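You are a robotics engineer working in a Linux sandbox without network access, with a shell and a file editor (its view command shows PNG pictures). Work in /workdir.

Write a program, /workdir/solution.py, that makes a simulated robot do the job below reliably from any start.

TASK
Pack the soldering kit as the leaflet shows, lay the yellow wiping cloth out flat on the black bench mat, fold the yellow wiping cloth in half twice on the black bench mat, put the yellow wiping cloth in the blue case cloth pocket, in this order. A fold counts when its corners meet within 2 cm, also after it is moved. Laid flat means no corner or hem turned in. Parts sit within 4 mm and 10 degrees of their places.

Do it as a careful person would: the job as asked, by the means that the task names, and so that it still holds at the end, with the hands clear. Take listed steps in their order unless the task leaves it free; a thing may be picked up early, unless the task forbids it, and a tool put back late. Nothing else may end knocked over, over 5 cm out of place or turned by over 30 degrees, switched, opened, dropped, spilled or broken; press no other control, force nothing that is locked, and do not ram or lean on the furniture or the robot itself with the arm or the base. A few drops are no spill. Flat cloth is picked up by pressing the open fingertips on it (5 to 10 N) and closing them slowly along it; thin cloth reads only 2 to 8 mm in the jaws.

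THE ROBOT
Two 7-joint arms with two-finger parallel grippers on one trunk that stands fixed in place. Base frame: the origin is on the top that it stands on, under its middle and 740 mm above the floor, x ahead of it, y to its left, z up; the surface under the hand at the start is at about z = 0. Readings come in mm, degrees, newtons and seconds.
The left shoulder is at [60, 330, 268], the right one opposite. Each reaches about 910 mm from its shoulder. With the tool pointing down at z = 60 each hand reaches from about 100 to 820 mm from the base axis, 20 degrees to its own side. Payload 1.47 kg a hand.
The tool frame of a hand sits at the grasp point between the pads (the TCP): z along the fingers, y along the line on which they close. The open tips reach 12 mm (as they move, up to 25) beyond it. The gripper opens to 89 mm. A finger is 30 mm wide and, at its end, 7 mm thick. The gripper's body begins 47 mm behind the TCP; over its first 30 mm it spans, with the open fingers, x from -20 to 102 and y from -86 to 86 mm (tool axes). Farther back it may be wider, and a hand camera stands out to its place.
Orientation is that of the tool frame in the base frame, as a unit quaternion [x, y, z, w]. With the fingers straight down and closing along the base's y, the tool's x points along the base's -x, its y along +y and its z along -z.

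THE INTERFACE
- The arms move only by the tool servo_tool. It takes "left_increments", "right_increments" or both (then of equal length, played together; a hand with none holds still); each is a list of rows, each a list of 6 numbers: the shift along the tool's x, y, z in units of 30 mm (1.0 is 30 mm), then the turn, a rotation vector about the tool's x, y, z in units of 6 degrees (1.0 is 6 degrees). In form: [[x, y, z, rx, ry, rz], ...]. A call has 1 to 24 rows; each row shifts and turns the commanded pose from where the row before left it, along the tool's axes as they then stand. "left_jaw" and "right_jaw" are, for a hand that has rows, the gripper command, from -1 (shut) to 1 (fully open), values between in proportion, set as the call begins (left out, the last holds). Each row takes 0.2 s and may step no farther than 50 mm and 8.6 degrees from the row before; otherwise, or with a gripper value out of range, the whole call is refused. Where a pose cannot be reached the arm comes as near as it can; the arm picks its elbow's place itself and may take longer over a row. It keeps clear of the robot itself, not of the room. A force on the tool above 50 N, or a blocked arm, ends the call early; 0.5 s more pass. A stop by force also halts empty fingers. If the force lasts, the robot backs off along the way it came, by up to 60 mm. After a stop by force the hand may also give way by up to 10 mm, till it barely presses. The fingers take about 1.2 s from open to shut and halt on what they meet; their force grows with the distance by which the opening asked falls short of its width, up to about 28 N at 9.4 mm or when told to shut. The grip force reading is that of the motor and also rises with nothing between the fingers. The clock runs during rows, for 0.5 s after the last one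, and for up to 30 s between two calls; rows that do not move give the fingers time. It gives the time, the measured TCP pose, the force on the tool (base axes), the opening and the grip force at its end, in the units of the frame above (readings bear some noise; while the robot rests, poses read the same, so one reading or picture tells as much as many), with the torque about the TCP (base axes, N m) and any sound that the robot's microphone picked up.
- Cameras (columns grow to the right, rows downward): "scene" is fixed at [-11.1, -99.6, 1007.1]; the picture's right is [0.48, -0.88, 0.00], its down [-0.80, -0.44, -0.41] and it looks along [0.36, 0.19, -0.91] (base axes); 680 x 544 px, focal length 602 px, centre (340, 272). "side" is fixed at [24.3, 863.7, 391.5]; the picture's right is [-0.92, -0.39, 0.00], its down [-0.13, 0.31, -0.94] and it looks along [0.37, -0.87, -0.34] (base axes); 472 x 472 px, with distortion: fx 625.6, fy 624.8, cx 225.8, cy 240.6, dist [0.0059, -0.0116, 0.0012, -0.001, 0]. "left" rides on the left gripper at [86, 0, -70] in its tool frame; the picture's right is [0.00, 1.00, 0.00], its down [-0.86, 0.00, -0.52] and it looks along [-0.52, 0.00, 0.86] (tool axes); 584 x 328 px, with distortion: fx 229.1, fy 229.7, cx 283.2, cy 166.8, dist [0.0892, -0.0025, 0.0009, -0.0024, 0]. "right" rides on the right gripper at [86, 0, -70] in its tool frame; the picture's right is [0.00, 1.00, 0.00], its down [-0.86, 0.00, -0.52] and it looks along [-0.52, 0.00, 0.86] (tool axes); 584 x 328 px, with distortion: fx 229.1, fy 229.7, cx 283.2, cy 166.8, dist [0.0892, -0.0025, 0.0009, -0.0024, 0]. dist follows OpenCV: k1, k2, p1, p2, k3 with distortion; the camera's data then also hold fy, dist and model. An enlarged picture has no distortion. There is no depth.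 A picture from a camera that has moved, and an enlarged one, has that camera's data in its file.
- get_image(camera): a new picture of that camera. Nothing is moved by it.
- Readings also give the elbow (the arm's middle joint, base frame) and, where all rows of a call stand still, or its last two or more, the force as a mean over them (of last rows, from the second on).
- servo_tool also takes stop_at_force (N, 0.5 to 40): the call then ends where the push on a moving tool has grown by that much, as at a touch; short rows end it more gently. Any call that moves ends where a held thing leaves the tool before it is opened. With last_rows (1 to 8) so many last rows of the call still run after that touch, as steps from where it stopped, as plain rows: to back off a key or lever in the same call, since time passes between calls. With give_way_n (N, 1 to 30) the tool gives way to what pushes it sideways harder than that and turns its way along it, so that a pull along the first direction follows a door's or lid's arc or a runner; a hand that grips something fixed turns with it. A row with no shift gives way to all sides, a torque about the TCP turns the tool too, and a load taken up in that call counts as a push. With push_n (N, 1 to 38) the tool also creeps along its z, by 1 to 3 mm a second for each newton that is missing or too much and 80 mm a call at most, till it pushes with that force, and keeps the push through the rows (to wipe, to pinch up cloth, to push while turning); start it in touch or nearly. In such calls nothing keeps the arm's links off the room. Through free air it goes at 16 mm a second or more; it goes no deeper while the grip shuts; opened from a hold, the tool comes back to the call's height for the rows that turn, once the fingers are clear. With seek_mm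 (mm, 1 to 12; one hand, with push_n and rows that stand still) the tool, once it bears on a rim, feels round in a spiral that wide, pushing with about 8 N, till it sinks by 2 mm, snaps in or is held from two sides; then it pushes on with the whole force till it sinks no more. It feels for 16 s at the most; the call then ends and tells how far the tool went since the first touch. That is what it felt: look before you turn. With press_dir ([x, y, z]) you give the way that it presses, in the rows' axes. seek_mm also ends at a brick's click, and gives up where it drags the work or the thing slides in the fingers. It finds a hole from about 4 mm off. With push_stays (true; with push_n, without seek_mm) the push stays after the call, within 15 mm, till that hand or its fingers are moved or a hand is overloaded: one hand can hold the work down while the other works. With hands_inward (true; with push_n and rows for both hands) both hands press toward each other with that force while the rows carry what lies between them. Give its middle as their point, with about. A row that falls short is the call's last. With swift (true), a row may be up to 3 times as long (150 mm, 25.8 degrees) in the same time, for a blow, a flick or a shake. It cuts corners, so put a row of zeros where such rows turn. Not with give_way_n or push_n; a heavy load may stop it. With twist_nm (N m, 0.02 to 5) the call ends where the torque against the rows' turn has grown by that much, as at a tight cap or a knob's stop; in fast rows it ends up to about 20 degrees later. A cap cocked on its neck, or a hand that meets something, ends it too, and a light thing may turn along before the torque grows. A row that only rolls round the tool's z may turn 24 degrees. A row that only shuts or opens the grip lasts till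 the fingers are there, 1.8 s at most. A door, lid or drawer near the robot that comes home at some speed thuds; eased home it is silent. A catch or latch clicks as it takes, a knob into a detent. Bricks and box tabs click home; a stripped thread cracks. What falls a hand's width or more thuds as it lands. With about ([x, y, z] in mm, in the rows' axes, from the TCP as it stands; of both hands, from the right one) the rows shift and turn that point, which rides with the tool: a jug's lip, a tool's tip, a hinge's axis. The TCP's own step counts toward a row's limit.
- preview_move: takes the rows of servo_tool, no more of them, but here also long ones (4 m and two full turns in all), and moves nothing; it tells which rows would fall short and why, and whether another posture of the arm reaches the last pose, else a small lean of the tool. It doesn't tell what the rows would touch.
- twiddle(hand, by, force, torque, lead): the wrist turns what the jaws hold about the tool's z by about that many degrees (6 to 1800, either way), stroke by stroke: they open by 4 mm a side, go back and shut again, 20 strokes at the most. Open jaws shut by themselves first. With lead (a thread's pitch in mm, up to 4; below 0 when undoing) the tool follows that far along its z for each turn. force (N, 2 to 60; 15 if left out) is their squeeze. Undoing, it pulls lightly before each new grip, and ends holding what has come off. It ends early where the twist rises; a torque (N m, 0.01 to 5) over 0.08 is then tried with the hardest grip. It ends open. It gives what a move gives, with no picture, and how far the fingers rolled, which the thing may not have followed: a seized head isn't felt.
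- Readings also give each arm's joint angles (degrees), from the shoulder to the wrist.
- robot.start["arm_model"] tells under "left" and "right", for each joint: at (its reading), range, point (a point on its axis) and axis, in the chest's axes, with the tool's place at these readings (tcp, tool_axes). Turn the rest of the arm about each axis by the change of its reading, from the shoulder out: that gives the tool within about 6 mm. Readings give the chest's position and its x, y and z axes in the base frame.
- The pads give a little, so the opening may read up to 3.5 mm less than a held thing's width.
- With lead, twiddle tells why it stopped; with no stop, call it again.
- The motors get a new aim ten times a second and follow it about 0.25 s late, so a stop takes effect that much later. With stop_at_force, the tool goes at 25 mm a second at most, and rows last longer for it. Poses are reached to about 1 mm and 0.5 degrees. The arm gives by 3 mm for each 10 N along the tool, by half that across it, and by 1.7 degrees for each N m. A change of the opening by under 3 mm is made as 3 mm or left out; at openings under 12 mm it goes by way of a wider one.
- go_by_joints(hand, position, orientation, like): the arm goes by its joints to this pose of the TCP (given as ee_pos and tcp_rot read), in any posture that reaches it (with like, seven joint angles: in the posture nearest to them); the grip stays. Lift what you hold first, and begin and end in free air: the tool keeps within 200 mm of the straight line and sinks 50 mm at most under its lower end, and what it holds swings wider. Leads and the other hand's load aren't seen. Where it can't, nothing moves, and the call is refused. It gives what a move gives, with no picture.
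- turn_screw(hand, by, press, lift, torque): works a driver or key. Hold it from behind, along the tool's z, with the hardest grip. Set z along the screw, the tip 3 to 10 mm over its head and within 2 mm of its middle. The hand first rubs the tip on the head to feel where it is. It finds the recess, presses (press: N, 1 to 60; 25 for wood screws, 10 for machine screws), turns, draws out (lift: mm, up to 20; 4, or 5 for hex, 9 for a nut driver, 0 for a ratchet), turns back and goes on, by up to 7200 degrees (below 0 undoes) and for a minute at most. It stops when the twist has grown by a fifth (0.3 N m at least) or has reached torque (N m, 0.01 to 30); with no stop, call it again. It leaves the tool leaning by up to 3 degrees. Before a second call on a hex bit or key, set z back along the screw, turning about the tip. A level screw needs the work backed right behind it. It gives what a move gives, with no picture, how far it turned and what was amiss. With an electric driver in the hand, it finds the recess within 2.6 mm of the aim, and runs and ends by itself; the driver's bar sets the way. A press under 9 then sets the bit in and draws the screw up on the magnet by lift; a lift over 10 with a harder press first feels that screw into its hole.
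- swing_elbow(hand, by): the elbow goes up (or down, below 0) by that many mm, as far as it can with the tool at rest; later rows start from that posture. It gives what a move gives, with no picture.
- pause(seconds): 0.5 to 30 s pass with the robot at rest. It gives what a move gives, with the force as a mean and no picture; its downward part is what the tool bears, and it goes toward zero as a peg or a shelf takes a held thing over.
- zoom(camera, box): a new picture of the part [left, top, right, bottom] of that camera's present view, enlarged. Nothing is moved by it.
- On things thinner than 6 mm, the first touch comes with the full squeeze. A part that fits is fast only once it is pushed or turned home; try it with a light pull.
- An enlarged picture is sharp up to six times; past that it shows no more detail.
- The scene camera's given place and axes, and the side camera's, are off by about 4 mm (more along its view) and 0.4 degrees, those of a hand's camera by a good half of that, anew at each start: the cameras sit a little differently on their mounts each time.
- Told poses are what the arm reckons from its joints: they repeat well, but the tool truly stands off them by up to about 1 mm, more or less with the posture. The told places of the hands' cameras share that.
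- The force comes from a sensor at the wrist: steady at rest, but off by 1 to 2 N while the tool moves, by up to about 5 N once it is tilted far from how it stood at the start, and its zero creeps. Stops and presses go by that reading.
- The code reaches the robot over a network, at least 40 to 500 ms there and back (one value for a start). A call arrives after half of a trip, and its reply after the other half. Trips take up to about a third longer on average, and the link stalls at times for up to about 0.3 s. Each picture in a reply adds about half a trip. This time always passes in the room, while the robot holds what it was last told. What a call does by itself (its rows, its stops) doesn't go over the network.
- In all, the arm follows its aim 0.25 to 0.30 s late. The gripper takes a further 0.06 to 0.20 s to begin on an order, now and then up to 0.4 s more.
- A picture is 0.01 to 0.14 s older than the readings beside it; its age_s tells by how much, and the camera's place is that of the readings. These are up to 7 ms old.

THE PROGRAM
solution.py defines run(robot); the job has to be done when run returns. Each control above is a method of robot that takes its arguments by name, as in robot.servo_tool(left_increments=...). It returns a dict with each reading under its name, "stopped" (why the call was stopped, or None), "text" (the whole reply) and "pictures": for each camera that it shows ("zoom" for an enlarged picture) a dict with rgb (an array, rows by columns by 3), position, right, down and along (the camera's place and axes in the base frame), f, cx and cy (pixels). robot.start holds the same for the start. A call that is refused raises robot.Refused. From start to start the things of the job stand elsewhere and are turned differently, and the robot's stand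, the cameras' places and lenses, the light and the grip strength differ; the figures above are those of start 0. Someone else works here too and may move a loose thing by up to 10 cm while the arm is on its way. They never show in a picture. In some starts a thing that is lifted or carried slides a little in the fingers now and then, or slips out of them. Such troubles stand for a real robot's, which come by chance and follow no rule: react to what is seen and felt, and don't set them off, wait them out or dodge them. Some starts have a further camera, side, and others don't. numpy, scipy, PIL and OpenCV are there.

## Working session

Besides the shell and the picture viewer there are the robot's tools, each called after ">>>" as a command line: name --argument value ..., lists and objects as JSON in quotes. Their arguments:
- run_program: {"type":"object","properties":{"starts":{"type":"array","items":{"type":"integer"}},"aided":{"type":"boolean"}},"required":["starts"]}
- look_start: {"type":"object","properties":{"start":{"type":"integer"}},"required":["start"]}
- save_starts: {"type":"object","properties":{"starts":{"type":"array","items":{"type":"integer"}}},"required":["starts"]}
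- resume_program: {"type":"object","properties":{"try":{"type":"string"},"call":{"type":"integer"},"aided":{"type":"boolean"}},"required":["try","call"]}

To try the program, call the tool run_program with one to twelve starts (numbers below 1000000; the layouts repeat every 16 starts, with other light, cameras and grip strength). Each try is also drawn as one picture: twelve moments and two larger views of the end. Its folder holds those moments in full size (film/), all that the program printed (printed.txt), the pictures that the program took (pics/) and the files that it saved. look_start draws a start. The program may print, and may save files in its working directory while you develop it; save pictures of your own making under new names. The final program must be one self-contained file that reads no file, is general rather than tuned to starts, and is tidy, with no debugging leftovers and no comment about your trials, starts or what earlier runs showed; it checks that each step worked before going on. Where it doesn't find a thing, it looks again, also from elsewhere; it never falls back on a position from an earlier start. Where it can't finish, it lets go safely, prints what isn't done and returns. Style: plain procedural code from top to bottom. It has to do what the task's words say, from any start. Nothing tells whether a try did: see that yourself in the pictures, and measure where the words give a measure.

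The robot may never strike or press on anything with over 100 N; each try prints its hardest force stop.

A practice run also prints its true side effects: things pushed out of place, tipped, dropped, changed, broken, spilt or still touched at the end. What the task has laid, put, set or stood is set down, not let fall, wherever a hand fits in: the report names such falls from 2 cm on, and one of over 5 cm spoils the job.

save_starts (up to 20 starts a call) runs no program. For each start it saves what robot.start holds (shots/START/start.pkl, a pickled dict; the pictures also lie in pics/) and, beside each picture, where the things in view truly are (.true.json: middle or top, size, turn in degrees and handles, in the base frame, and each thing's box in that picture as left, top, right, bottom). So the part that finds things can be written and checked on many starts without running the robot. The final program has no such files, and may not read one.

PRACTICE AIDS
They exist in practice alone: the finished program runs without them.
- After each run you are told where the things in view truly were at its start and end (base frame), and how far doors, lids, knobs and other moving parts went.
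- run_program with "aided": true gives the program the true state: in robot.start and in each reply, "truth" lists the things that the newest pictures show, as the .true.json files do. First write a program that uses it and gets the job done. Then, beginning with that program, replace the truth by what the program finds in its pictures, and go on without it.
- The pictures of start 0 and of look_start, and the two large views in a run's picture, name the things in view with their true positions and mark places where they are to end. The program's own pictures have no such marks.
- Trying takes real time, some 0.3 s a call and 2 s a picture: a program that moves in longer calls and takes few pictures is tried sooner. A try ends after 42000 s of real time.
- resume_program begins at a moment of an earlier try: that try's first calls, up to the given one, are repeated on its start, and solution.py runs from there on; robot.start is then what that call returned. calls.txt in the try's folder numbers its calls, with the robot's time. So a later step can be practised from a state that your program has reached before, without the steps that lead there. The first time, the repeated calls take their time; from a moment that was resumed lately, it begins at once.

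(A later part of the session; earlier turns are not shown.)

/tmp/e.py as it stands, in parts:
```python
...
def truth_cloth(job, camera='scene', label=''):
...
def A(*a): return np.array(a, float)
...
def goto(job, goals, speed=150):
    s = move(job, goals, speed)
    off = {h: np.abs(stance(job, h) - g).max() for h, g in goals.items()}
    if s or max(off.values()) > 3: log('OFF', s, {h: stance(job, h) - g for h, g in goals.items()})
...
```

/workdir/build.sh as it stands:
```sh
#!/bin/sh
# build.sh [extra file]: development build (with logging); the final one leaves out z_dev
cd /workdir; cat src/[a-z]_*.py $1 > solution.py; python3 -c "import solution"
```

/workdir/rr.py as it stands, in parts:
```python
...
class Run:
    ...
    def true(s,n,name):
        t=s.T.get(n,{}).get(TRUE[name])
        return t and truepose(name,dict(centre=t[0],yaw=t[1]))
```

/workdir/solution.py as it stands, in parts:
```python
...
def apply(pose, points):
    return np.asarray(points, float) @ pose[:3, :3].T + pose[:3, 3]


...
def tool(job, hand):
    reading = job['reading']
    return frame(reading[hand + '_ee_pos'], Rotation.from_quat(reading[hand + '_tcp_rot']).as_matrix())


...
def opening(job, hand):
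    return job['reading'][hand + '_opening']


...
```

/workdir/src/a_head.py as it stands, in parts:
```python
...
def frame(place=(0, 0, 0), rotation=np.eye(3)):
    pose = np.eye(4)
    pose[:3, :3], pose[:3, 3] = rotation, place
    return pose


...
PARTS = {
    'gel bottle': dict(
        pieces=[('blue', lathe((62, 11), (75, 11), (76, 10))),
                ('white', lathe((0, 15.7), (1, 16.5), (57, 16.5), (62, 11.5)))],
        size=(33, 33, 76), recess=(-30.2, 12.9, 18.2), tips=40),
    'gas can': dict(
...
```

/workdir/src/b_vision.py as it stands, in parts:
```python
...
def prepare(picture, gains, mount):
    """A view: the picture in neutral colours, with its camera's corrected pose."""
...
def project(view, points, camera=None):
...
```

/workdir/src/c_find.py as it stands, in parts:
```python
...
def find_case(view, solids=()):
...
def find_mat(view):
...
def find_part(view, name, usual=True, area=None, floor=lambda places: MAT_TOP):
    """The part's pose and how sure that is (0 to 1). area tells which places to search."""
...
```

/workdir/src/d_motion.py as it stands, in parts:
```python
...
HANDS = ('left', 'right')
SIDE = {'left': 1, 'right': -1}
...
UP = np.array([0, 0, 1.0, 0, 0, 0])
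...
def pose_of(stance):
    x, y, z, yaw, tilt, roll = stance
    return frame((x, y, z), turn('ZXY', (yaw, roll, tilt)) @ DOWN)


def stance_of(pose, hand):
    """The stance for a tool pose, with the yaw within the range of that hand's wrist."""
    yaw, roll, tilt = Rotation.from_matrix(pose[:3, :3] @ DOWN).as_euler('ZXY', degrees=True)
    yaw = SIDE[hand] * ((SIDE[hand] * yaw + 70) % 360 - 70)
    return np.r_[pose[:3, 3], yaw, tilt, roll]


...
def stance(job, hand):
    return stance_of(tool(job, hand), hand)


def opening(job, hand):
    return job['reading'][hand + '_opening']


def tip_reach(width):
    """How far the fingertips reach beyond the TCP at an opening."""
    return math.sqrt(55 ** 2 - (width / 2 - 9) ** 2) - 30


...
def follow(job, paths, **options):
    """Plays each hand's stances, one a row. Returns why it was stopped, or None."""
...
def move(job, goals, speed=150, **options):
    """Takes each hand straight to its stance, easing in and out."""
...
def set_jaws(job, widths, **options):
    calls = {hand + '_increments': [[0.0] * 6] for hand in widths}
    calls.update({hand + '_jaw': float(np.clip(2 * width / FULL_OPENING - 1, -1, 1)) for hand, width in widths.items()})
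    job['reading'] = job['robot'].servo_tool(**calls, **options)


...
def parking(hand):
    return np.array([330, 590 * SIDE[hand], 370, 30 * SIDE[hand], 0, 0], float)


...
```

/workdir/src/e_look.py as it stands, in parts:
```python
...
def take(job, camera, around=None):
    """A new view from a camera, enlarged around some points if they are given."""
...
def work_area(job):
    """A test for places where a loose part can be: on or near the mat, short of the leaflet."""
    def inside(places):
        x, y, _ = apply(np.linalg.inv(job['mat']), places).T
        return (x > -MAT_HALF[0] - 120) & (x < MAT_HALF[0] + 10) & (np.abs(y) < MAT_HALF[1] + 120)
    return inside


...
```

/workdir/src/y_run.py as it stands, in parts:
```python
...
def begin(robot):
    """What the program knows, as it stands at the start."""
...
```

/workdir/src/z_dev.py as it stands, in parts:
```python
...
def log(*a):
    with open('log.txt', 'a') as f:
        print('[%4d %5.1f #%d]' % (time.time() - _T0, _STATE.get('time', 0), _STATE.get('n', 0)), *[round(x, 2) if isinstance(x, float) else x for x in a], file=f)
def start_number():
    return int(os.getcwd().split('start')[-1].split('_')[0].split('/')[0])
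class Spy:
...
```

```bash
cd /workdir && cat > e1c.py <<'E'
def quick_clear(job):
    move(job, {h: parking(h) for h in HANDS}, 240)
    scene = take(job, 'scene')
    job['case'], job['mat'] = find_case(scene)[0], find_mat(scene)[0]
    T = {t['name']: t for t in job['robot'].get_image(camera='scene')['truth']}
    job['mat'] = frame((*T['black bench mat']['top'][:2], 0))
    job['case'] = frame((*T['blue soldering case']['centre'][:2], 0))
    dy = job['mat'][1, 3]
    items = [t for n, t in T.items() if any(n.endswith(k.split()[1]) for k in PARTS)]
    items.sort(key=lambda t: -t['foot_top_z'][1])
    view = None
    def line(a, b):
        n = math.ceil(max(np.linalg.norm((b - a)[:3]) / 48, np.abs(b - a)[3:].sum() / 8) + .01)
        return list(np.linspace(a, b, n + 1)[1:])
    for i, t in enumerate(items):
        p = np.array(t['centre']); yaw = 0 if p[0] > 400 else 45
        if 'brush' in t['name']:
            pose = find_part(scene, t['name'].split()[0] + ' brush', area=work_area(job))[0]
            yaw = (math.degrees(math.atan2(pose[1, 2], pose[0, 2])) + 10) % 180 - 10
            p = p - 18 * pose[:3, 2]
        elif t['size'][0] != t['size'][1]:
            yaw = (t['yaw'] + 10) % 180 - 10
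        z = max(t['foot_top_z'][1] - 10, 32) if t['foot_top_z'][1] < 70 else t['foot_top_z'][1] - 28
        g = A(p[0], p[1], z, yaw, 0, 0); up = A(p[0], p[1], 190 if i < 2 else 130, yaw, 0, 0)
        here = stance(job, 'left')
        w = (t['size'][0] if t['size'][0] == t['size'][1] else 32) + 22
        follow(job, {'left': line(here, up) + [up] + line(up, g)}, left_jaw=2 * w / 89 - 1)
        set_jaws(job, {'left': 0})
        out = A(250 + 25 * i, 530 + dy, up[2], yaw, 0, 0)
        follow(job, {'left': line(g, up) + line(up, out) + line(out, A(*out[:2], z + 22, *out[3:]))})
        set_jaws(job, {'left': w})
        move(job, {'left': out}, 240)
    move(job, {'left': parking('left')}, 240)

def at(hand, tip, yaw, lean=(0, 0), width=0):
    """stance for a fingertip place; lean = direction*degrees that the wrist leans to"""
    R = Rotation.from_rotvec([-lean[1], lean[0], 0], degrees=True).as_matrix() @ pose_of((0, 0, 0, yaw, 0, 0))[:3, :3]
    low = 15 * abs(R[2, 0]) + (width / 2 + 7) * abs(R[2, 1])
    s = stance_of(frame(np.array(tip, float) + [0, 0, low] - R[:, 2] * tip_reach(width), R), hand)
    s[3] += 360 * round((yaw - s[3]) / 360)
    return s
def pinch(job, g, W=30, F=7, above=60):
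    set_jaws(job, {h: W for h in g})
    goto(job, {h: s + above * UP for h, s in g.items()}, 220)
    goto(job, g)
    job['reading'] = job['robot'].servo_tool(**{h + '_increments': [[0.] * 6] * 4 for h in g}, push_n=F)
    job['reading'] = job['robot'].servo_tool(**{h + '_increments': [[0.] * 6] * 2 for h in g}, push_n=F, **{h + '_jaw': -1. for h in g})
    o = [(opening(job, h), job['reading'][h + '_grasp_force']) for h in g]
    set_jaws(job, {h: 0 for h in g})
    log('pinch', o, [(opening(job, h), job['reading'][h + '_grasp_force'], job['reading'][h + '_force'], stance(job, h)) for h in g], job['reading']['stopped'])
def let_go(job, hands, W=36, F=None):
    if F:
        job['reading'] = job['robot'].servo_tool(**{h + '_increments': [[0.] * 6] * 2 for h in hands}, push_n=F)
    set_jaws(job, {h: W for h in hands})
    goto(job, {h: stance(job, h) + 60 * UP for h in hands}, 80)
def away(job):
    dy = job['mat'][1, 3]
    goto(job, {'left': A(330, 330 + max(dy, 0), 280, 45, 0, 0), 'right': A(330, -380 + min(dy, 0), 280, -45, 0, 0)}, 240)
def snap_side(job, p):
    if 'side' in job['robot'].start['pictures']:
        v = prepare(job['robot'].start['pictures']['side'], np.ones(3), np.eye(4))
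        c = np.clip(project(v, np.array(p, float)), 110, 362)
        job['robot'].zoom(camera='side', box=[int(x) for x in np.r_[c - 110, c + 110]])
def swing(job, starts, ends, yaws, height, leans0, leans1, count=20):
    t = np.linspace(0, 1, count + 1)[1:]
    share = (1 - np.cos(np.pi * t)) / 2
    paths = {h: [at(h, starts[h] + s * (ends[h] - starts[h]) + [0, 0, height * np.sin(np.pi * u) ** 1.3], yaws[h], leans0[h] + s * (leans1[h] - leans0[h])) for s, u in zip(share, t)] for h in ends}
    s = follow(job, paths)
    log('swing', s, [(opening(job, h), stance(job, h) - paths[h][-1]) for h in ends])
E
cat > e6.py <<'E'
def run(robot):
    job = begin(Spy(robot)); robot = job['robot']
    v = (start_number() // 16) % 12
    #        flat yaw, fold1 axis, ridge, lean at end, press at release, fold2 kind, W2, F2
    yawL, axis, ridge, lean, press, kind2, W2, F2 = [
        (0, 'x', 'par', 0, None, 'one', 30, 7), (45, 'x', 'par', 25, None, 'one', 40, 10), (0, 'x', 'perp', 0, None, 'one', 50, 10),
        (0, 'x', 'perp', 50, None, 'one', 30, 14), (0, 'y', 'par', 0, 3, 'two', 30, 7), (45, 'y', 'par', -20, None, 'two', 36, 10),
        (0, 'y', 'perp', 45, None, 'two', 30, 10), (45, 'y', 'perp', 0, 3, 'two', 40, 14)][v % 8]
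    quick_clear(job)
    c = truth_cloth(job, label='start')
    fr, fl = c[2], c[3]
    W = 30
    g = {'right': at('right', (fr[0] - 19, fr[1] + 19, 5), -90, width=W), 'left': at('left', (fl[0] - 17, fl[1] - 19, 9), yawL, width=W)}
    goto(job, {h: s + 200 * UP for h, s in g.items()}, 240)
    pinch(job, g)
    m = job['mat'][:3, 3]
    def both(x, z, y=m[1], half=116): return {'left': A(x, y + half, z, yawL, 0, 0), 'right': A(x, y - half, z, -90, 0, 0)}
    goto(job, both(400, 120, m[1] - 225, 105))
    goto(job, both(300, 325, m[1] - 200))
    goto(job, both(175, 325))
    snap_side(job, (175, m[1], 150))
    truth_cloth(job, 'scene', 'hanging')
    goto(job, both(175, 280), 100)
    goto(job, both(410, 55), 100)
    goto(job, both(440, 31), 60)
    truth_cloth(job, 'left', 'laid')
    let_go(job, HANDS, 36, press)
    away(job)
    nl, nr, fr, fl = truth_cloth(job, label='flat')
    z = lambda p, h: A(p[0], p[1], h)
    if axis == 'x':
        d = A(-1, 0, 0)
        starts = {'left': z(fl, 7) + [-19, -17, 0], 'right': z(fr, 7) + [-19, 17, 0]}
        ends = {'left': z(nl, 9) + [12, -17, 0], 'right': z(nr, 9) + [12, 17, 0]}
        yaws = {'left': 90, 'right': -90} if ridge == 'par' else {'left': 0, 'right': 0}
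    else:
        d = A(0, 1, 0)
        starts = {'left': z(fr, 7) + [-18, 19, 0], 'right': z(nr, 7) + [18, 19, 0]}
        ends = {'left': z(fl, 9) + [-18, -12, 0], 'right': z(nl, 9) + [18, -12, 0]}
        yaws = {'left': 0, 'right': 0} if ridge == 'par' else {'left': 90, 'right': -90}
    g = {h: at(h, starts[h], yaws[h], width=W) for h in HANDS}
    if axis == 'y':
        goto(job, {'left': A(starts['left'][0], m[1] + 200, 200, yaws['left'], 0, 0), 'right': g['right'] + 150 * UP}, 240)
    pinch(job, g, above=130)
    zero = {h: A(0, 0) for h in HANDS}
    swing(job, starts, ends, yaws, 100, zero, {h: d[:2] * lean for h in HANDS})
    snap_side(job, ends['left'])
    truth_cloth(job, 'left', 'over')
    let_go(job, HANDS, 36, press)
    truth_cloth(job, 'left', 'released')
    if axis == 'y':
        goto(job, {'left': A(430, m[1] + 300, 200, yaws['left'], 0, 0), 'right': A(220, m[1] - 200, 200, yaws['right'], 0, 0)}, 240)
    away(job)
    c = truth_cloth(job, label='fold 1')
    if axis == 'x':
        a, b = (c[0] + c[3]) / 2, (c[1] + c[2]) / 2
        starts, ends, yaws = {'left': z(b, 9) + [55, W2 / 2 + 5, 0]}, {'left': z(a, 12) + [55, -12, 0]}, {'left': 0}
        leans = {'left': A(0, 0)}
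    else:
        a, b = (c[0] + c[1]) / 2, (c[2] + c[3]) / 2
        starts = {'left': z(b, 9) + [-W2 / 2 - 5, -20, 0], 'right': z(b, 9) + [-W2 / 2 - 5, -116, 0]}
        ends = {'left': z(a, 12) + [12, -20, 0], 'right': z(a, 12) + [12, -116, 0]}
        yaws = {'left': 270, 'right': -270}
        leans = {'left': A(0, 12), 'right': A(0, -12)}
        goto(job, {'left': A(330, 330, 280, 270, 0, 0), 'right': A(330, -330, 280, -270, 0, 0)}, 240)
    g = {h: at(h, starts[h], yaws[h], leans[h], W2) for h in starts}
    pinch(job, g, W2, F2, 130)
    truth_cloth(job, 'left', 'pinched 2')
    swing(job, starts, ends, yaws, 100, leans, leans)
    snap_side(job, ends['left'])
    let_go(job, list(starts), 36, press)
    truth_cloth(job, 'left', 'released 2')
    goto(job, {h: A(330, 380 * SIDE[h], 280, yaws[h], 0, 0) for h in starts}, 240)
    c = truth_cloth(job, label='fold 2')
E
cat e0.py e1c.py e6.py > /tmp/e.py; ./build.sh /tmp/e.py; for i in 0 1 2 4 6 7 9 10 12 13 14; do ls shots/$i/pics | grep -c side; done | tr '\n' ' '
```

```text
3 3 3 3 3 3 3 3 3 3 3 
```

>>> run_program --starts '[0,17,34,52,70,87,105,122]' --aided true

```text
start 0: the program crashed; ended at 5 s after 3 calls; force stops 0; side effects: none; picture: runs/015_start0/film.png
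truly, at the start (base frame, mm): orange gas can middle [416.0, -84.0, 55.0], turned -84.0 degrees; heat gel bottle middle [418.0, 152.0, 40.0], turned -45.0 degrees; red fitting brush middle [262.0, 80.0, 13.0], turned -93.0 degrees; blue fitting brush middle [235.0, 25.0, 13.0], turned -85.0 degrees; small flux tin middle [388.0, 42.0, 18.0], turned 101.0 degrees; green solder reel middle [335.0, 143.0, 23.0], turned 116.0 degrees; red tape spool middle [408.0, -26.0, 14.0], turned -177.0 degrees; brown abrasive block middle [288.0, -53.0, 15.0], turned -81.0 degrees; small olive box middle [221.0, 145.0, 16.0], turned 37.0 degrees; yellow wiping cloth middle [309.0, -221.0, 6.0], its own corners [[175.0, -148.0, 3.0], [168.0, -327.0, 1.0], [441.0, -354.0, 1.0], [446.0, -119.0, 4.0]], 64% lying open; black bench mat top [322.0, 0.0, 2.0], turned 90.0 degrees; blue case cloth pocket top [431.0, 330.0, 4.0], turned 90.0 degrees; soldering kit leaflet middle [595.0, -10.0, 133.0], turned -90.0 degrees; yellow pipe tail middle [363.0, -386.0, 49.0], turned 90.0 degrees; blue pipe tail middle [311.0, -386.0, 49.0], turned 90.0 degrees; blue soldering case middle [345.0, 330.0, 19.0], turned -90.0 degrees
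truly, at the end (base frame, mm): orange gas can middle [416.0, -84.0, 55.0], turned -84.0 degrees; heat gel bottle middle [418.0, 152.0, 40.0], turned -45.0 degrees; red fitting brush middle [262.0, 80.0, 13.0], turned -93.0 degrees; blue fitting brush middle [235.0, 25.0, 13.0], turned -85.0 degrees; small flux tin middle [388.0, 42.0, 18.0], turned 101.0 degrees; green solder reel middle [335.0, 143.0, 23.0], turned 116.0 degrees; red tape spool middle [408.0, -26.0, 14.0], turned -177.0 degrees; brown abrasive block middle [288.0, -53.0, 15.0], turned -81.0 degrees; small olive box middle [221.0, 145.0, 16.0], turned 37.0 degrees; yellow wiping cloth middle [309.0, -221.0, 6.0], its own corners [[175.0, -148.0, 3.0], [168.0, -327.0, 1.0], [441.0, -354.0, 1.0], [446.0, -119.0, 4.0]], 64% lying open; black bench mat top [322.0, 0.0, 2.0], turned 90.0 degrees; blue case cloth pocket top [431.0, 330.0, 4.0], turned 90.0 degrees; manifold leaflet middle [509.0, -670.0, 133.0], turned -90.0 degrees; new cartridge middle [205.0, 665.0, 30.0], turned 90.0 degrees; blue pipe tail middle [311.0, -386.0, 49.0], turned 90.0 degrees; yellow pipe tail middle [363.0, -386.0, 49.0], turned 90.0 degrees
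Traceback (most recent call last):
  File "solution.py", line 1310, in run
    quick_clear(job)
    ~~~~~~~~~~~^^^^^
  File "solution.py", line 1239, in quick_clear
    job['case'] = frame((*T['blue soldering case']['centre'][:2], 0))
                          ~^^^^^^^^^^^^^^^^^^^^^^^
KeyError: 'blue soldering case'

start 17: the program crashed; ended at 4 s after 3 calls; force stops 0; side effects: none; picture: runs/015_start17/film.png
truly, at the start (base frame, mm): orange gas can middle [440.0, -15.0, 55.0], turned 139.0 degrees; heat gel bottle middle [247.0, -41.0, 40.0], turned -171.0 degrees; red fitting brush middle [275.0, 75.0, 13.0], turned -90.0 degrees; blue fitting brush middle [287.0, 25.0, 13.0], turned -93.0 degrees; small flux tin middle [424.0, 114.0, 18.0], turned -41.0 degrees; green solder reel middle [228.0, 134.0, 23.0], turned 167.0 degrees; red tape spool middle [327.0, 138.0, 14.0], turned 10.0 degrees; brown abrasive block middle [147.0, 41.0, 15.0], turned 78.0 degrees; small olive box middle [148.0, 140.0, 16.0], turned -98.0 degrees; yellow wiping cloth middle [303.0, -232.0, 9.0], its own corners [[169.0, -156.0, 3.0], [162.0, -336.0, 1.0], [434.0, -363.0, 1.0], [440.0, -128.0, 3.0]], 64% lying open; black bench mat top [323.0, 0.0, 2.0], turned 90.0 degrees; blue case cloth pocket top [431.0, 330.0, 4.0], turned 90.0 degrees; blue soldering case middle [345.0, 330.0, 19.0], turned -90.0 degrees; soldering kit leaflet middle [595.0, -10.0, 133.0], turned -90.0 degrees; yellow pipe tail middle [363.0, -386.0, 49.0], turned 90.0 degrees; blue pipe tail middle [311.0, -386.0, 49.0], turned 90.0 degrees
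truly, at the end (base frame, mm): orange gas can middle [440.0, -15.0, 55.0], turned 139.0 degrees; heat gel bottle middle [247.0, -41.0, 40.0], turned -171.0 degrees; red fitting brush middle [275.0, 75.0, 13.0], turned -90.0 degrees; blue fitting brush middle [287.0, 25.0, 13.0], turned -93.0 degrees; small flux tin middle [424.0, 114.0, 18.0], turned -41.0 degrees; green solder reel middle [228.0, 134.0, 23.0], turned 167.0 degrees; red tape spool middle [327.0, 138.0, 14.0], turned 10.0 degrees; brown abrasive block middle [147.0, 41.0, 15.0], turned 78.0 degrees; small olive box middle [148.0, 140.0, 16.0], turned -98.0 degrees; yellow wiping cloth middle [303.0, -232.0, 9.0], its own corners [[169.0, -156.0, 3.0], [162.0, -336.0, 1.0], [434.0, -363.0, 1.0], [440.0, -128.0, 3.0]], 64% lying open; black bench mat top [323.0, 0.0, 2.0], turned 90.0 degrees; blue case cloth pocket top [431.0, 330.0, 4.0], turned 90.0 degrees; manifold leaflet middle [509.0, -670.0, 133.0], turned -90.0 degrees; new cartridge middle [205.0, 665.0, 30.0], turned 90.0 degrees; push-fit stop end middle [194.0, -553.0, 15.0], turned 90.0 degrees; blue pipe tail middle [311.0, -386.0, 49.0], turned 90.0 degrees
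Traceback (most recent call last):
  File "solution.py", line 1310, in run
    quick_clear(job)
    ~~~~~~~~~~~^^^^^
  File "solution.py", line 1239, in quick_clear
    job['case'] = frame((*T['blue soldering case']['centre'][:2], 0))
                          ~^^^^^^^^^^^^^^^^^^^^^^^
KeyError: 'blue soldering case'

start 34: the program crashed; ended at 4 s after 3 calls; force stops 0; side effects: none; picture: runs/015_start34/film.png
truly, at the start (base frame, mm): orange gas can middle [353.0, -46.0, 55.0], turned 63.0 degrees; heat gel bottle middle [300.0, 157.0, 40.0], turned 151.0 degrees; red fitting brush middle [269.0, 68.0, 13.0], turned -103.0 degrees; blue fitting brush middle [240.0, -13.0, 13.0], turned -92.0 degrees; small flux tin middle [386.0, 68.0, 18.0], turned -91.0 degrees; green solder reel middle [393.0, 159.0, 23.0], turned 167.0 degrees; red tape spool middle [424.0, -3.0, 14.0], turned -36.0 degrees; brown abrasive block middle [174.0, -62.0, 15.0], turned -7.0 degrees; small olive box middle [197.0, 145.0, 16.0], turned -27.0 degrees; yellow wiping cloth middle [309.0, -221.0, 6.0], its own corners [[175.0, -148.0, 3.0], [168.0, -327.0, 1.0], [441.0, -354.0, 1.0], [446.0, -119.0, 4.0]], 64% lying open; black bench mat top [322.0, 0.0, 2.0], turned 90.0 degrees; blue case cloth pocket top [431.0, 330.0, 4.0], turned 90.0 degrees; soldering kit leaflet middle [595.0, -10.0, 133.0], turned -90.0 degrees; yellow pipe tail middle [363.0, -386.0, 49.0], turned 90.0 degrees; blue pipe tail middle [311.0, -386.0, 49.0], turned 90.0 degrees; blue soldering case middle [345.0, 330.0, 19.0], turned -90.0 degrees
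truly, at the end (base frame, mm): orange gas can middle [353.0, -46.0, 55.0], turned 63.0 degrees; heat gel bottle middle [300.0, 157.0, 40.0], turned 151.0 degrees; red fitting brush middle [269.0, 68.0, 13.0], turned -103.0 degrees; blue fitting brush middle [240.0, -13.0, 13.0], turned -92.0 degrees; small flux tin middle [386.0, 68.0, 18.0], turned -91.0 degrees; green solder reel middle [393.0, 159.0, 23.0], turned 167.0 degrees; red tape spool middle [424.0, -3.0, 14.0], turned -36.0 degrees; brown abrasive block middle [174.0, -62.0, 15.0], turned -7.0 degrees; small olive box middle [197.0, 145.0, 16.0], turned -27.0 degrees; yellow wiping cloth middle [309.0, -221.0, 6.0], its own corners [[175.0, -148.0, 3.0], [168.0, -327.0, 1.0], [441.0, -354.0, 1.0], [446.0, -119.0, 4.0]], 64% lying open; black bench mat top [322.0, 0.0, 2.0], turned 90.0 degrees; blue case cloth pocket top [431.0, 330.0, 4.0], turned 90.0 degrees; manifold leaflet middle [509.0, -670.0, 133.0], turned -90.0 degrees; blue pipe tail middle [311.0, -386.0, 49.0], turned 90.0 degrees; yellow pipe tail middle [363.0, -386.0, 49.0], turned 90.0 degrees; pressure reducer leaflet middle [468.0, 805.0, 133.0], turned -90.0 degrees
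Traceback (most recent call last):
  File "solution.py", line 1310, in run
    quick_clear(job)
    ~~~~~~~~~~~^^^^^
  File "solution.py", line 1239, in quick_clear
    job['case'] = frame((*T['blue soldering case']['centre'][:2], 0))
                          ~^^^^^^^^^^^^^^^^^^^^^^^
KeyError: 'blue soldering case'

start 52: the program crashed; ended at 4 s after 3 calls; force stops 0; side effects: none; picture: runs/015_start52/film.png
truly, at the start (base frame, mm): orange gas can middle [437.0, 115.0, 55.0], turned 47.0 degrees; heat gel bottle middle [234.0, 137.0, 40.0], turned 13.0 degrees; red fitting brush middle [278.0, 68.0, 13.0], turned -98.0 degrees; blue fitting brush middle [273.0, 4.0, 13.0], turned -80.0 degrees; small flux tin middle [424.0, -73.0, 18.0], turned 137.0 degrees; green solder reel middle [349.0, 143.0, 23.0], turned -91.0 degrees; red tape spool middle [253.0, -90.0, 14.0], turned -122.0 degrees; brown abrasive block middle [158.0, 26.0, 15.0], turned -56.0 degrees; small olive box middle [383.0, 38.0, 16.0], turned 100.0 degrees; yellow wiping cloth middle [309.0, -221.0, 6.0], its own corners [[175.0, -148.0, 3.0], [168.0, -327.0, 1.0], [441.0, -354.0, 1.0], [446.0, -119.0, 4.0]], 64% lying open; black bench mat top [322.0, 0.0, 2.0], turned 90.0 degrees; blue case cloth pocket top [431.0, 330.0, 4.0], turned 90.0 degrees; soldering kit leaflet middle [595.0, -10.0, 133.0], turned -90.0 degrees; yellow pipe tail middle [363.0, -386.0, 49.0], turned 90.0 degrees; blue soldering case middle [345.0, 330.0, 19.0], turned -90.0 degrees; blue pipe tail middle [311.0, -386.0, 49.0], turned 90.0 degrees
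truly, at the end (base frame, mm): orange gas can middle [437.0, 115.0, 55.0], turned 47.0 degrees; heat gel bottle middle [234.0, 137.0, 40.0], turned 13.0 degrees; red fitting brush middle [278.0, 68.0, 13.0], turned -98.0 degrees; blue fitting brush middle [273.0, 4.0, 13.0], turned -80.0 degrees; small flux tin middle [424.0, -73.0, 18.0], turned 137.0 degrees; green solder reel middle [349.0, 143.0, 23.0], turned -91.0 degrees; red tape spool middle [253.0, -90.0, 14.0], turned -122.0 degrees; brown abrasive block middle [158.0, 26.0, 15.0], turned -56.0 degrees; small olive box middle [383.0, 38.0, 16.0], turned 100.0 degrees; yellow wiping cloth middle [309.0, -221.0, 6.0], its own corners [[175.0, -148.0, 3.0], [168.0, -327.0, 1.0], [441.0, -354.0, 1.0], [446.0, -119.0, 4.0]], 64% lying open; black bench mat top [322.0, 0.0, 2.0], turned 90.0 degrees; blue case cloth pocket top [431.0, 330.0, 4.0], turned 90.0 degrees; manifold leaflet middle [509.0, -670.0, 133.0], turned -90.0 degrees; blue pipe tail middle [311.0, -386.0, 49.0], turned 90.0 degrees; pressure reducer leaflet middle [468.0, 805.0, 133.0], turned -90.0 degrees; yellow pipe tail middle [363.0, -386.0, 49.0], turned 90.0 degrees
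Traceback (most recent call last):
  File "solution.py", line 1310, in run
    quick_clear(job)
    ~~~~~~~~~~~^^^^^
  File "solution.py", line 1239, in quick_clear
    job['case'] = frame((*T['blue soldering case']['centre'][:2], 0))
                          ~^^^^^^^^^^^^^^^^^^^^^^^
KeyError: 'blue soldering case'

start 70: the program crashed; ended at 4 s after 3 calls; force stops 0; side effects: none; picture: runs/015_start70/film.png
truly, at the start (base frame, mm): orange gas can middle [426.0, -42.0, 55.0], turned -14.0 degrees; heat gel bottle middle [400.0, 42.0, 40.0], turned 58.0 degrees; red fitting brush middle [299.0, 77.0, 13.0], turned -91.0 degrees; blue fitting brush middle [295.0, 28.0, 13.0], turned -90.0 degrees; small flux tin middle [338.0, -61.0, 18.0], turned -90.0 degrees; green solder reel middle [388.0, 146.0, 23.0], turned -134.0 degrees; red tape spool middle [233.0, -70.0, 14.0], turned 8.0 degrees; brown abrasive block middle [169.0, -12.0, 15.0], turned 106.0 degrees; small olive box middle [293.0, 140.0, 16.0], turned -148.0 degrees; yellow wiping cloth middle [309.0, -221.0, 6.0], its own corners [[175.0, -148.0, 3.0], [167.0, -327.0, 1.0], [441.0, -354.0, 1.0], [446.0, -120.0, 4.0]], 64% lying open; black bench mat top [322.0, 0.0, 2.0], turned 90.0 degrees; blue case cloth pocket top [431.0, 330.0, 4.0], turned 90.0 degrees; soldering kit leaflet middle [595.0, -10.0, 133.0], turned -90.0 degrees; blue soldering case middle [345.0, 330.0, 19.0], turned -90.0 degrees; yellow pipe tail middle [363.0, -386.0, 49.0], turned 90.0 degrees; blue pipe tail middle [311.0, -386.0, 49.0], turned 90.0 degrees
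truly, at the end (base frame, mm): orange gas can middle [426.0, -42.0, 55.0], turned -14.0 degrees; heat gel bottle middle [400.0, 42.0, 40.0], turned 58.0 degrees; red fitting brush middle [299.0, 77.0, 13.0], turned -91.0 degrees; blue fitting brush middle [295.0, 28.0, 13.0], turned -90.0 degrees; small flux tin middle [338.0, -61.0, 18.0], turned -90.0 degrees; green solder reel middle [388.0, 146.0, 23.0], turned -134.0 degrees; red tape spool middle [233.0, -70.0, 14.0], turned 8.0 degrees; brown abrasive block middle [169.0, -12.0, 15.0], turned 106.0 degrees; small olive box middle [293.0, 140.0, 16.0], turned -148.0 degrees; yellow wiping cloth middle [309.0, -221.0, 6.0], its own corners [[175.0, -148.0, 3.0], [167.0, -327.0, 1.0], [441.0, -354.0, 1.0], [446.0, -120.0, 4.0]], 64% lying open; black bench mat top [322.0, 0.0, 2.0], turned 90.0 degrees; blue case cloth pocket top [431.0, 330.0, 4.0], turned 90.0 degrees; manifold leaflet middle [509.0, -670.0, 133.0], turned -90.0 degrees; new cartridge middle [205.0, 665.0, 30.0], turned 90.0 degrees; push-fit stop end middle [194.0, -553.0, 15.0], turned 90.0 degrees; blue pipe tail middle [311.0, -386.0, 49.0], turned 90.0 degrees
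Traceback (most recent call last):
  File "solution.py", line 1310, in run
    quick_clear(job)
    ~~~~~~~~~~~^^^^^
  File "solution.py", line 1239, in quick_clear
    job['case'] = frame((*T['blue soldering case']['centre'][:2], 0))
                          ~^^^^^^^^^^^^^^^^^^^^^^^
KeyError: 'blue soldering case'

start 87: the program crashed; ended at 4 s after 3 calls; force stops 0; side effects: none; picture: runs/015_start87/film.png
truly, at the start (base frame, mm): orange gas can middle [412.0, 37.0, 55.0], turned 143.0 degrees; heat gel bottle middle [316.0, 139.0, 40.0], turned -6.0 degrees; red fitting brush middle [275.0, 75.0, 13.0], turned -90.0 degrees; blue fitting brush middle [299.0, 27.0, 13.0], turned -87.0 degrees; small flux tin middle [343.0, -44.0, 18.0], turned 78.0 degrees; green solder reel middle [194.0, 127.0, 23.0], turned 86.0 degrees; red tape spool middle [417.0, 113.0, 14.0], turned -161.0 degrees; brown abrasive block middle [213.0, -64.0, 15.0], turned -103.0 degrees; small olive box middle [252.0, 148.0, 16.0], turned -88.0 degrees; yellow wiping cloth middle [321.0, -236.0, 10.0], its own corners [[188.0, -158.0, 3.0], [180.0, -338.0, 1.0], [453.0, -365.0, 1.0], [459.0, -132.0, 3.0]], 64% lying open; black bench mat top [322.0, 0.0, 2.0], turned 90.0 degrees; blue case cloth pocket top [431.0, 330.0, 4.0], turned 90.0 degrees; soldering kit leaflet middle [595.0, -10.0, 133.0], turned -90.0 degrees; yellow pipe tail middle [363.0, -386.0, 49.0], turned 90.0 degrees; blue soldering case middle [345.0, 330.0, 19.0], turned -90.0 degrees
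truly, at the end (base frame, mm): orange gas can middle [412.0, 37.0, 55.0], turned 143.0 degrees; heat gel bottle middle [316.0, 139.0, 40.0], turned -6.0 degrees; red fitting brush middle [275.0, 75.0, 13.0], turned -90.0 degrees; blue fitting brush middle [299.0, 27.0, 13.0], turned -87.0 degrees; small flux tin middle [343.0, -44.0, 18.0], turned 78.0 degrees; green solder reel middle [194.0, 127.0, 23.0], turned 86.0 degrees; red tape spool middle [417.0, 113.0, 14.0], turned -161.0 degrees; brown abrasive block middle [213.0, -64.0, 15.0], turned -103.0 degrees; small olive box middle [252.0, 148.0, 16.0], turned -88.0 degrees; yellow wiping cloth middle [321.0, -236.0, 10.0], its own corners [[188.0, -158.0, 3.0], [180.0, -338.0, 1.0], [453.0, -365.0, 1.0], [459.0, -132.0, 3.0]], 64% lying open; black bench mat top [322.0, 0.0, 2.0], turned 90.0 degrees; blue case cloth pocket top [431.0, 330.0, 4.0], turned 90.0 degrees; manifold leaflet middle [509.0, -670.0, 133.0], turned -90.0 degrees; new cartridge middle [205.0, 665.0, 30.0], turned 90.0 degrees; blue pipe tail middle [311.0, -386.0, 49.0], turned 90.0 degrees; yellow pipe tail middle [363.0, -386.0, 49.0], turned 90.0 degrees
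Traceback (most recent call last):
  File "solution.py", line 1310, in run
    quick_clear(job)
    ~~~~~~~~~~~^^^^^
  File "solution.py", line 1239, in quick_clear
    job['case'] = frame((*T['blue soldering case']['centre'][:2], 0))
                          ~^^^^^^^^^^^^^^^^^^^^^^^
KeyError: 'blue soldering case'

start 105: the program crashed; ended at 4 s after 3 calls; force stops 0; side effects: none; picture: runs/015_start105/film.png
truly, at the start (base frame, mm): orange gas can middle [422.0, 76.0, 55.0], turned -108.0 degrees; heat gel bottle middle [442.0, 143.0, 40.0], turned -30.0 degrees; red fitting brush middle [272.0, 73.0, 13.0], turned -88.0 degrees; blue fitting brush middle [283.0, 17.0, 13.0], turned -102.0 degrees; small flux tin middle [434.0, -56.0, 18.0], turned -84.0 degrees; green solder reel middle [345.0, 158.0, 23.0], turned -143.0 degrees; red tape spool middle [342.0, -101.0, 14.0], turned 2.0 degrees; brown abrasive block middle [157.0, -32.0, 15.0], turned 14.0 degrees; small olive box middle [204.0, 136.0, 16.0], turned -97.0 degrees; yellow wiping cloth middle [309.0, -221.0, 6.0], its own corners [[175.0, -148.0, 3.0], [168.0, -327.0, 1.0], [441.0, -354.0, 1.0], [446.0, -119.0, 4.0]], 64% lying open; black bench mat top [322.0, 0.0, 2.0], turned 90.0 degrees; blue case cloth pocket top [431.0, 330.0, 4.0], turned 90.0 degrees; soldering kit leaflet middle [595.0, -10.0, 133.0], turned -90.0 degrees; blue soldering case middle [345.0, 330.0, 19.0], turned -90.0 degrees; yellow pipe tail middle [363.0, -386.0, 49.0], turned 90.0 degrees; blue pipe tail middle [311.0, -386.0, 49.0], turned 90.0 degrees
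truly, at the end (base frame, mm): orange gas can middle [422.0, 76.0, 55.0], turned -108.0 degrees; heat gel bottle middle [442.0, 143.0, 40.0], turned -30.0 degrees; red fitting brush middle [272.0, 73.0, 13.0], turned -88.0 degrees; blue fitting brush middle [283.0, 17.0, 13.0], turned -102.0 degrees; small flux tin middle [434.0, -56.0, 18.0], turned -84.0 degrees; green solder reel middle [345.0, 158.0, 23.0], turned -143.0 degrees; red tape spool middle [342.0, -101.0, 14.0], turned 2.0 degrees; brown abrasive block middle [157.0, -32.0, 15.0], turned 14.0 degrees; small olive box middle [204.0, 136.0, 16.0], turned -97.0 degrees; yellow wiping cloth middle [309.0, -221.0, 6.0], its own corners [[175.0, -148.0, 3.0], [168.0, -327.0, 1.0], [441.0, -354.0, 1.0], [446.0, -119.0, 4.0]], 64% lying open; black bench mat top [322.0, 0.0, 2.0], turned 90.0 degrees; blue case cloth pocket top [431.0, 330.0, 4.0], turned 90.0 degrees; manifold leaflet middle [509.0, -670.0, 133.0], turned -90.0 degrees; new cartridge middle [205.0, 665.0, 30.0], turned 90.0 degrees; push-fit stop end middle [194.0, -553.0, 15.0], turned 90.0 degrees; blue pipe tail middle [311.0, -386.0, 49.0], turned 90.0 degrees
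Traceback (most recent call last):
  File "solution.py", line 1310, in run
    quick_clear(job)
    ~~~~~~~~~~~^^^^^
  File "solution.py", line 1239, in quick_clear
    job['case'] = frame((*T['blue soldering case']['centre'][:2], 0))
                          ~^^^^^^^^^^^^^^^^^^^^^^^
KeyError: 'blue soldering case'

start 122: the program crashed; ended at 4 s after 3 calls; force stops 0; side effects: none; picture: runs/015_start122/film.png
truly, at the start (base frame, mm): orange gas can middle [400.0, 23.0, 55.0], turned 100.0 degrees; heat gel bottle middle [413.0, 119.0, 40.0], turned 48.0 degrees; red fitting brush middle [272.0, 64.0, 13.0], turned -105.0 degrees; blue fitting brush middle [273.0, -33.0, 13.0], turned -107.0 degrees; small flux tin middle [423.0, -58.0, 18.0], turned -27.0 degrees; green solder reel middle [290.0, 146.0, 23.0], turned 38.0 degrees; red tape spool middle [149.0, 45.0, 14.0], turned -128.0 degrees; brown abrasive block middle [146.0, -36.0, 15.0], turned 162.0 degrees; small olive box middle [182.0, 160.0, 16.0], turned 69.0 degrees; yellow wiping cloth middle [309.0, -221.0, 6.0], its own corners [[175.0, -148.0, 3.0], [168.0, -327.0, 1.0], [441.0, -354.0, 1.0], [446.0, -119.0, 4.0]], 64% lying open; black bench mat top [322.0, 0.0, 2.0], turned 90.0 degrees; blue case cloth pocket top [431.0, 330.0, 4.0], turned 90.0 degrees; blue soldering case middle [345.0, 330.0, 19.0], turned -90.0 degrees; yellow pipe tail middle [363.0, -386.0, 49.0], turned 90.0 degrees; soldering kit leaflet middle [595.0, -10.0, 133.0], turned -90.0 degrees; blue pipe tail middle [311.0, -386.0, 49.0], turned 90.0 degrees
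truly, at the end (base frame, mm): orange gas can middle [400.0, 23.0, 55.0], turned 100.0 degrees; heat gel bottle middle [413.0, 119.0, 40.0], turned 48.0 degrees; red fitting brush middle [272.0, 64.0, 13.0], turned -105.0 degrees; blue fitting brush middle [273.0, -33.0, 13.0], turned -107.0 degrees; small flux tin middle [423.0, -58.0, 18.0], turned -27.0 degrees; green solder reel middle [290.0, 146.0, 23.0], turned 38.0 degrees; red tape spool middle [149.0, 45.0, 14.0], turned -128.0 degrees; brown abrasive block middle [146.0, -36.0, 15.0], turned 162.0 degrees; small olive box middle [182.0, 160.0, 16.0], turned 69.0 degrees; yellow wiping cloth middle [309.0, -221.0, 6.0], its own corners [[175.0, -148.0, 3.0], [168.0, -327.0, 1.0], [441.0, -354.0, 1.0], [446.0, -119.0, 4.0]], 64% lying open; black bench mat top [322.0, 0.0, 2.0], turned 90.0 degrees; blue case cloth pocket top [431.0, 330.0, 4.0], turned 90.0 degrees; manifold leaflet middle [509.0, -670.0, 133.0], turned -90.0 degrees; new cartridge middle [205.0, 665.0, 30.0], turned 90.0 degrees; push-fit stop end middle [194.0, -553.0, 15.0], turned 90.0 degrees; blue pipe tail middle [311.0, -386.0, 49.0], turned 90.0 degrees
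Traceback (most recent call last):
  File "solution.py", line 1310, in run
    quick_clear(job)
    ~~~~~~~~~~~^^^^^
  File "solution.py", line 1239, in quick_clear
    job['case'] = frame((*T['blue soldering case']['centre'][:2], 0))
                          ~^^^^^^^^^^^^^^^^^^^^^^^
KeyError: 'blue soldering case'
```

```bash
cd /workdir && cat > mock.py <<'E'
"""Dry run of solution.py against a kinematic stand-in (start pictures only)."""
import pickle, sys, os, json, glob, numpy as np
from scipy.spatial.transform import Rotation as R
class Mock:
    class Refused(Exception): pass
    def __init__(s, n):
        s.start = pickle.load(open('/workdir/shots/%d/start.pkl' % n, 'rb'))
        d = json.load(open(glob.glob('/workdir/shots/%d/pics/*scene*.true.json' % n)[0]))
        s.start['truth'] = d if isinstance(d, list) else d['things']
        s.r = dict(s.start); s.r['stopped'] = None
    def reply(s, **k): return {**s.r, 'text': '', **k}
    def servo_tool(s, **k):
        lens = {len(k[h + '_increments']) for h in ('left', 'right') if h + '_increments' in k}
        assert len(lens) == 1 and 1 <= max(lens) <= 24, lens
        for h in ('left', 'right'):
            p, q = np.array(s.r[h + '_ee_pos'], float), R.from_quat(s.r[h + '_tcp_rot'])
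            for row in k.get(h + '_increments', []):
                row = np.array(row)
                if np.linalg.norm(row[:3]) * 30 > 50 or np.linalg.norm(row[3:]) * 6 > 8.6: raise s.Refused('row too long %s' % row)
                p = p + q.apply(row[:3] * 30); q = q * R.from_rotvec(row[3:] * 6, degrees=True)
            s.r[h + '_ee_pos'], s.r[h + '_tcp_rot'] = p.tolist(), q.as_quat().tolist()
            if h + '_jaw' in k: s.r[h + '_opening'] = max((k[h + '_jaw'] + 1) * 44.5, 2.3)
        s.r['time'] += .5 + .2 * max(lens)
        return s.reply()
    def get_image(s, camera): return s.reply()
    def zoom(s, camera, box): return s.reply(pictures={'zoom': s.start['pictures'][camera]})
    def pause(s, seconds): return s.reply()
    def preview_move(s, **k): return s.reply()
    def go_by_joints(s, **k): return s.reply()
for n in map(int, sys.argv[1:]):
    d = '/tmp/mock/x_start%d' % n; os.makedirs(d, exist_ok=True); os.chdir(d)
    for f in glob.glob('*.txt'): os.remove(f)
    g = {}; exec(compile(open('/workdir/solution.py').read(), 'solution.py', 'exec'), g)
    m = Mock(n % 16); g['run'](m); print(n, 'ok, sim', round(m.r['time']))
E
python3 - <<'E'
s=open('/workdir/e1c.py').read()
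s=s.replace("    job['case'] = frame((*T['blue soldering case']['centre'][:2], 0))\n","    job['case'] = frame((345, job['mat'][1, 3] + 330, 0))\n")
s=s.replace("T = {t['name']: t for t in job['robot'].get_image(camera='scene')['truth']}","T = {t['name']: t for t in job['robot'].start['truth'] + job['robot'].get_image(camera='scene')['truth']}")
open('/workdir/e1c.py','w').write(s)
E
cat > e9z.py <<'E'

_exp = run
def run(robot):
    try: _exp(robot)
    except Exception: log(traceback.format_exc())
E
cat e0.py e1c.py e6.py e9z.py > /tmp/e.py; ./build.sh /tmp/e.py; python3 mock.py 0 17 34 52 70 87 105 122; grep -A12 Traceback /tmp/mock/*/log.txt | head -40
```

```text
0 ok, sim 161
17 ok, sim 159
34 ok, sim 168
52 ok, sim 162
70 ok, sim 177
87 ok, sim 172
105 ok, sim 179
122 ok, sim 182
```

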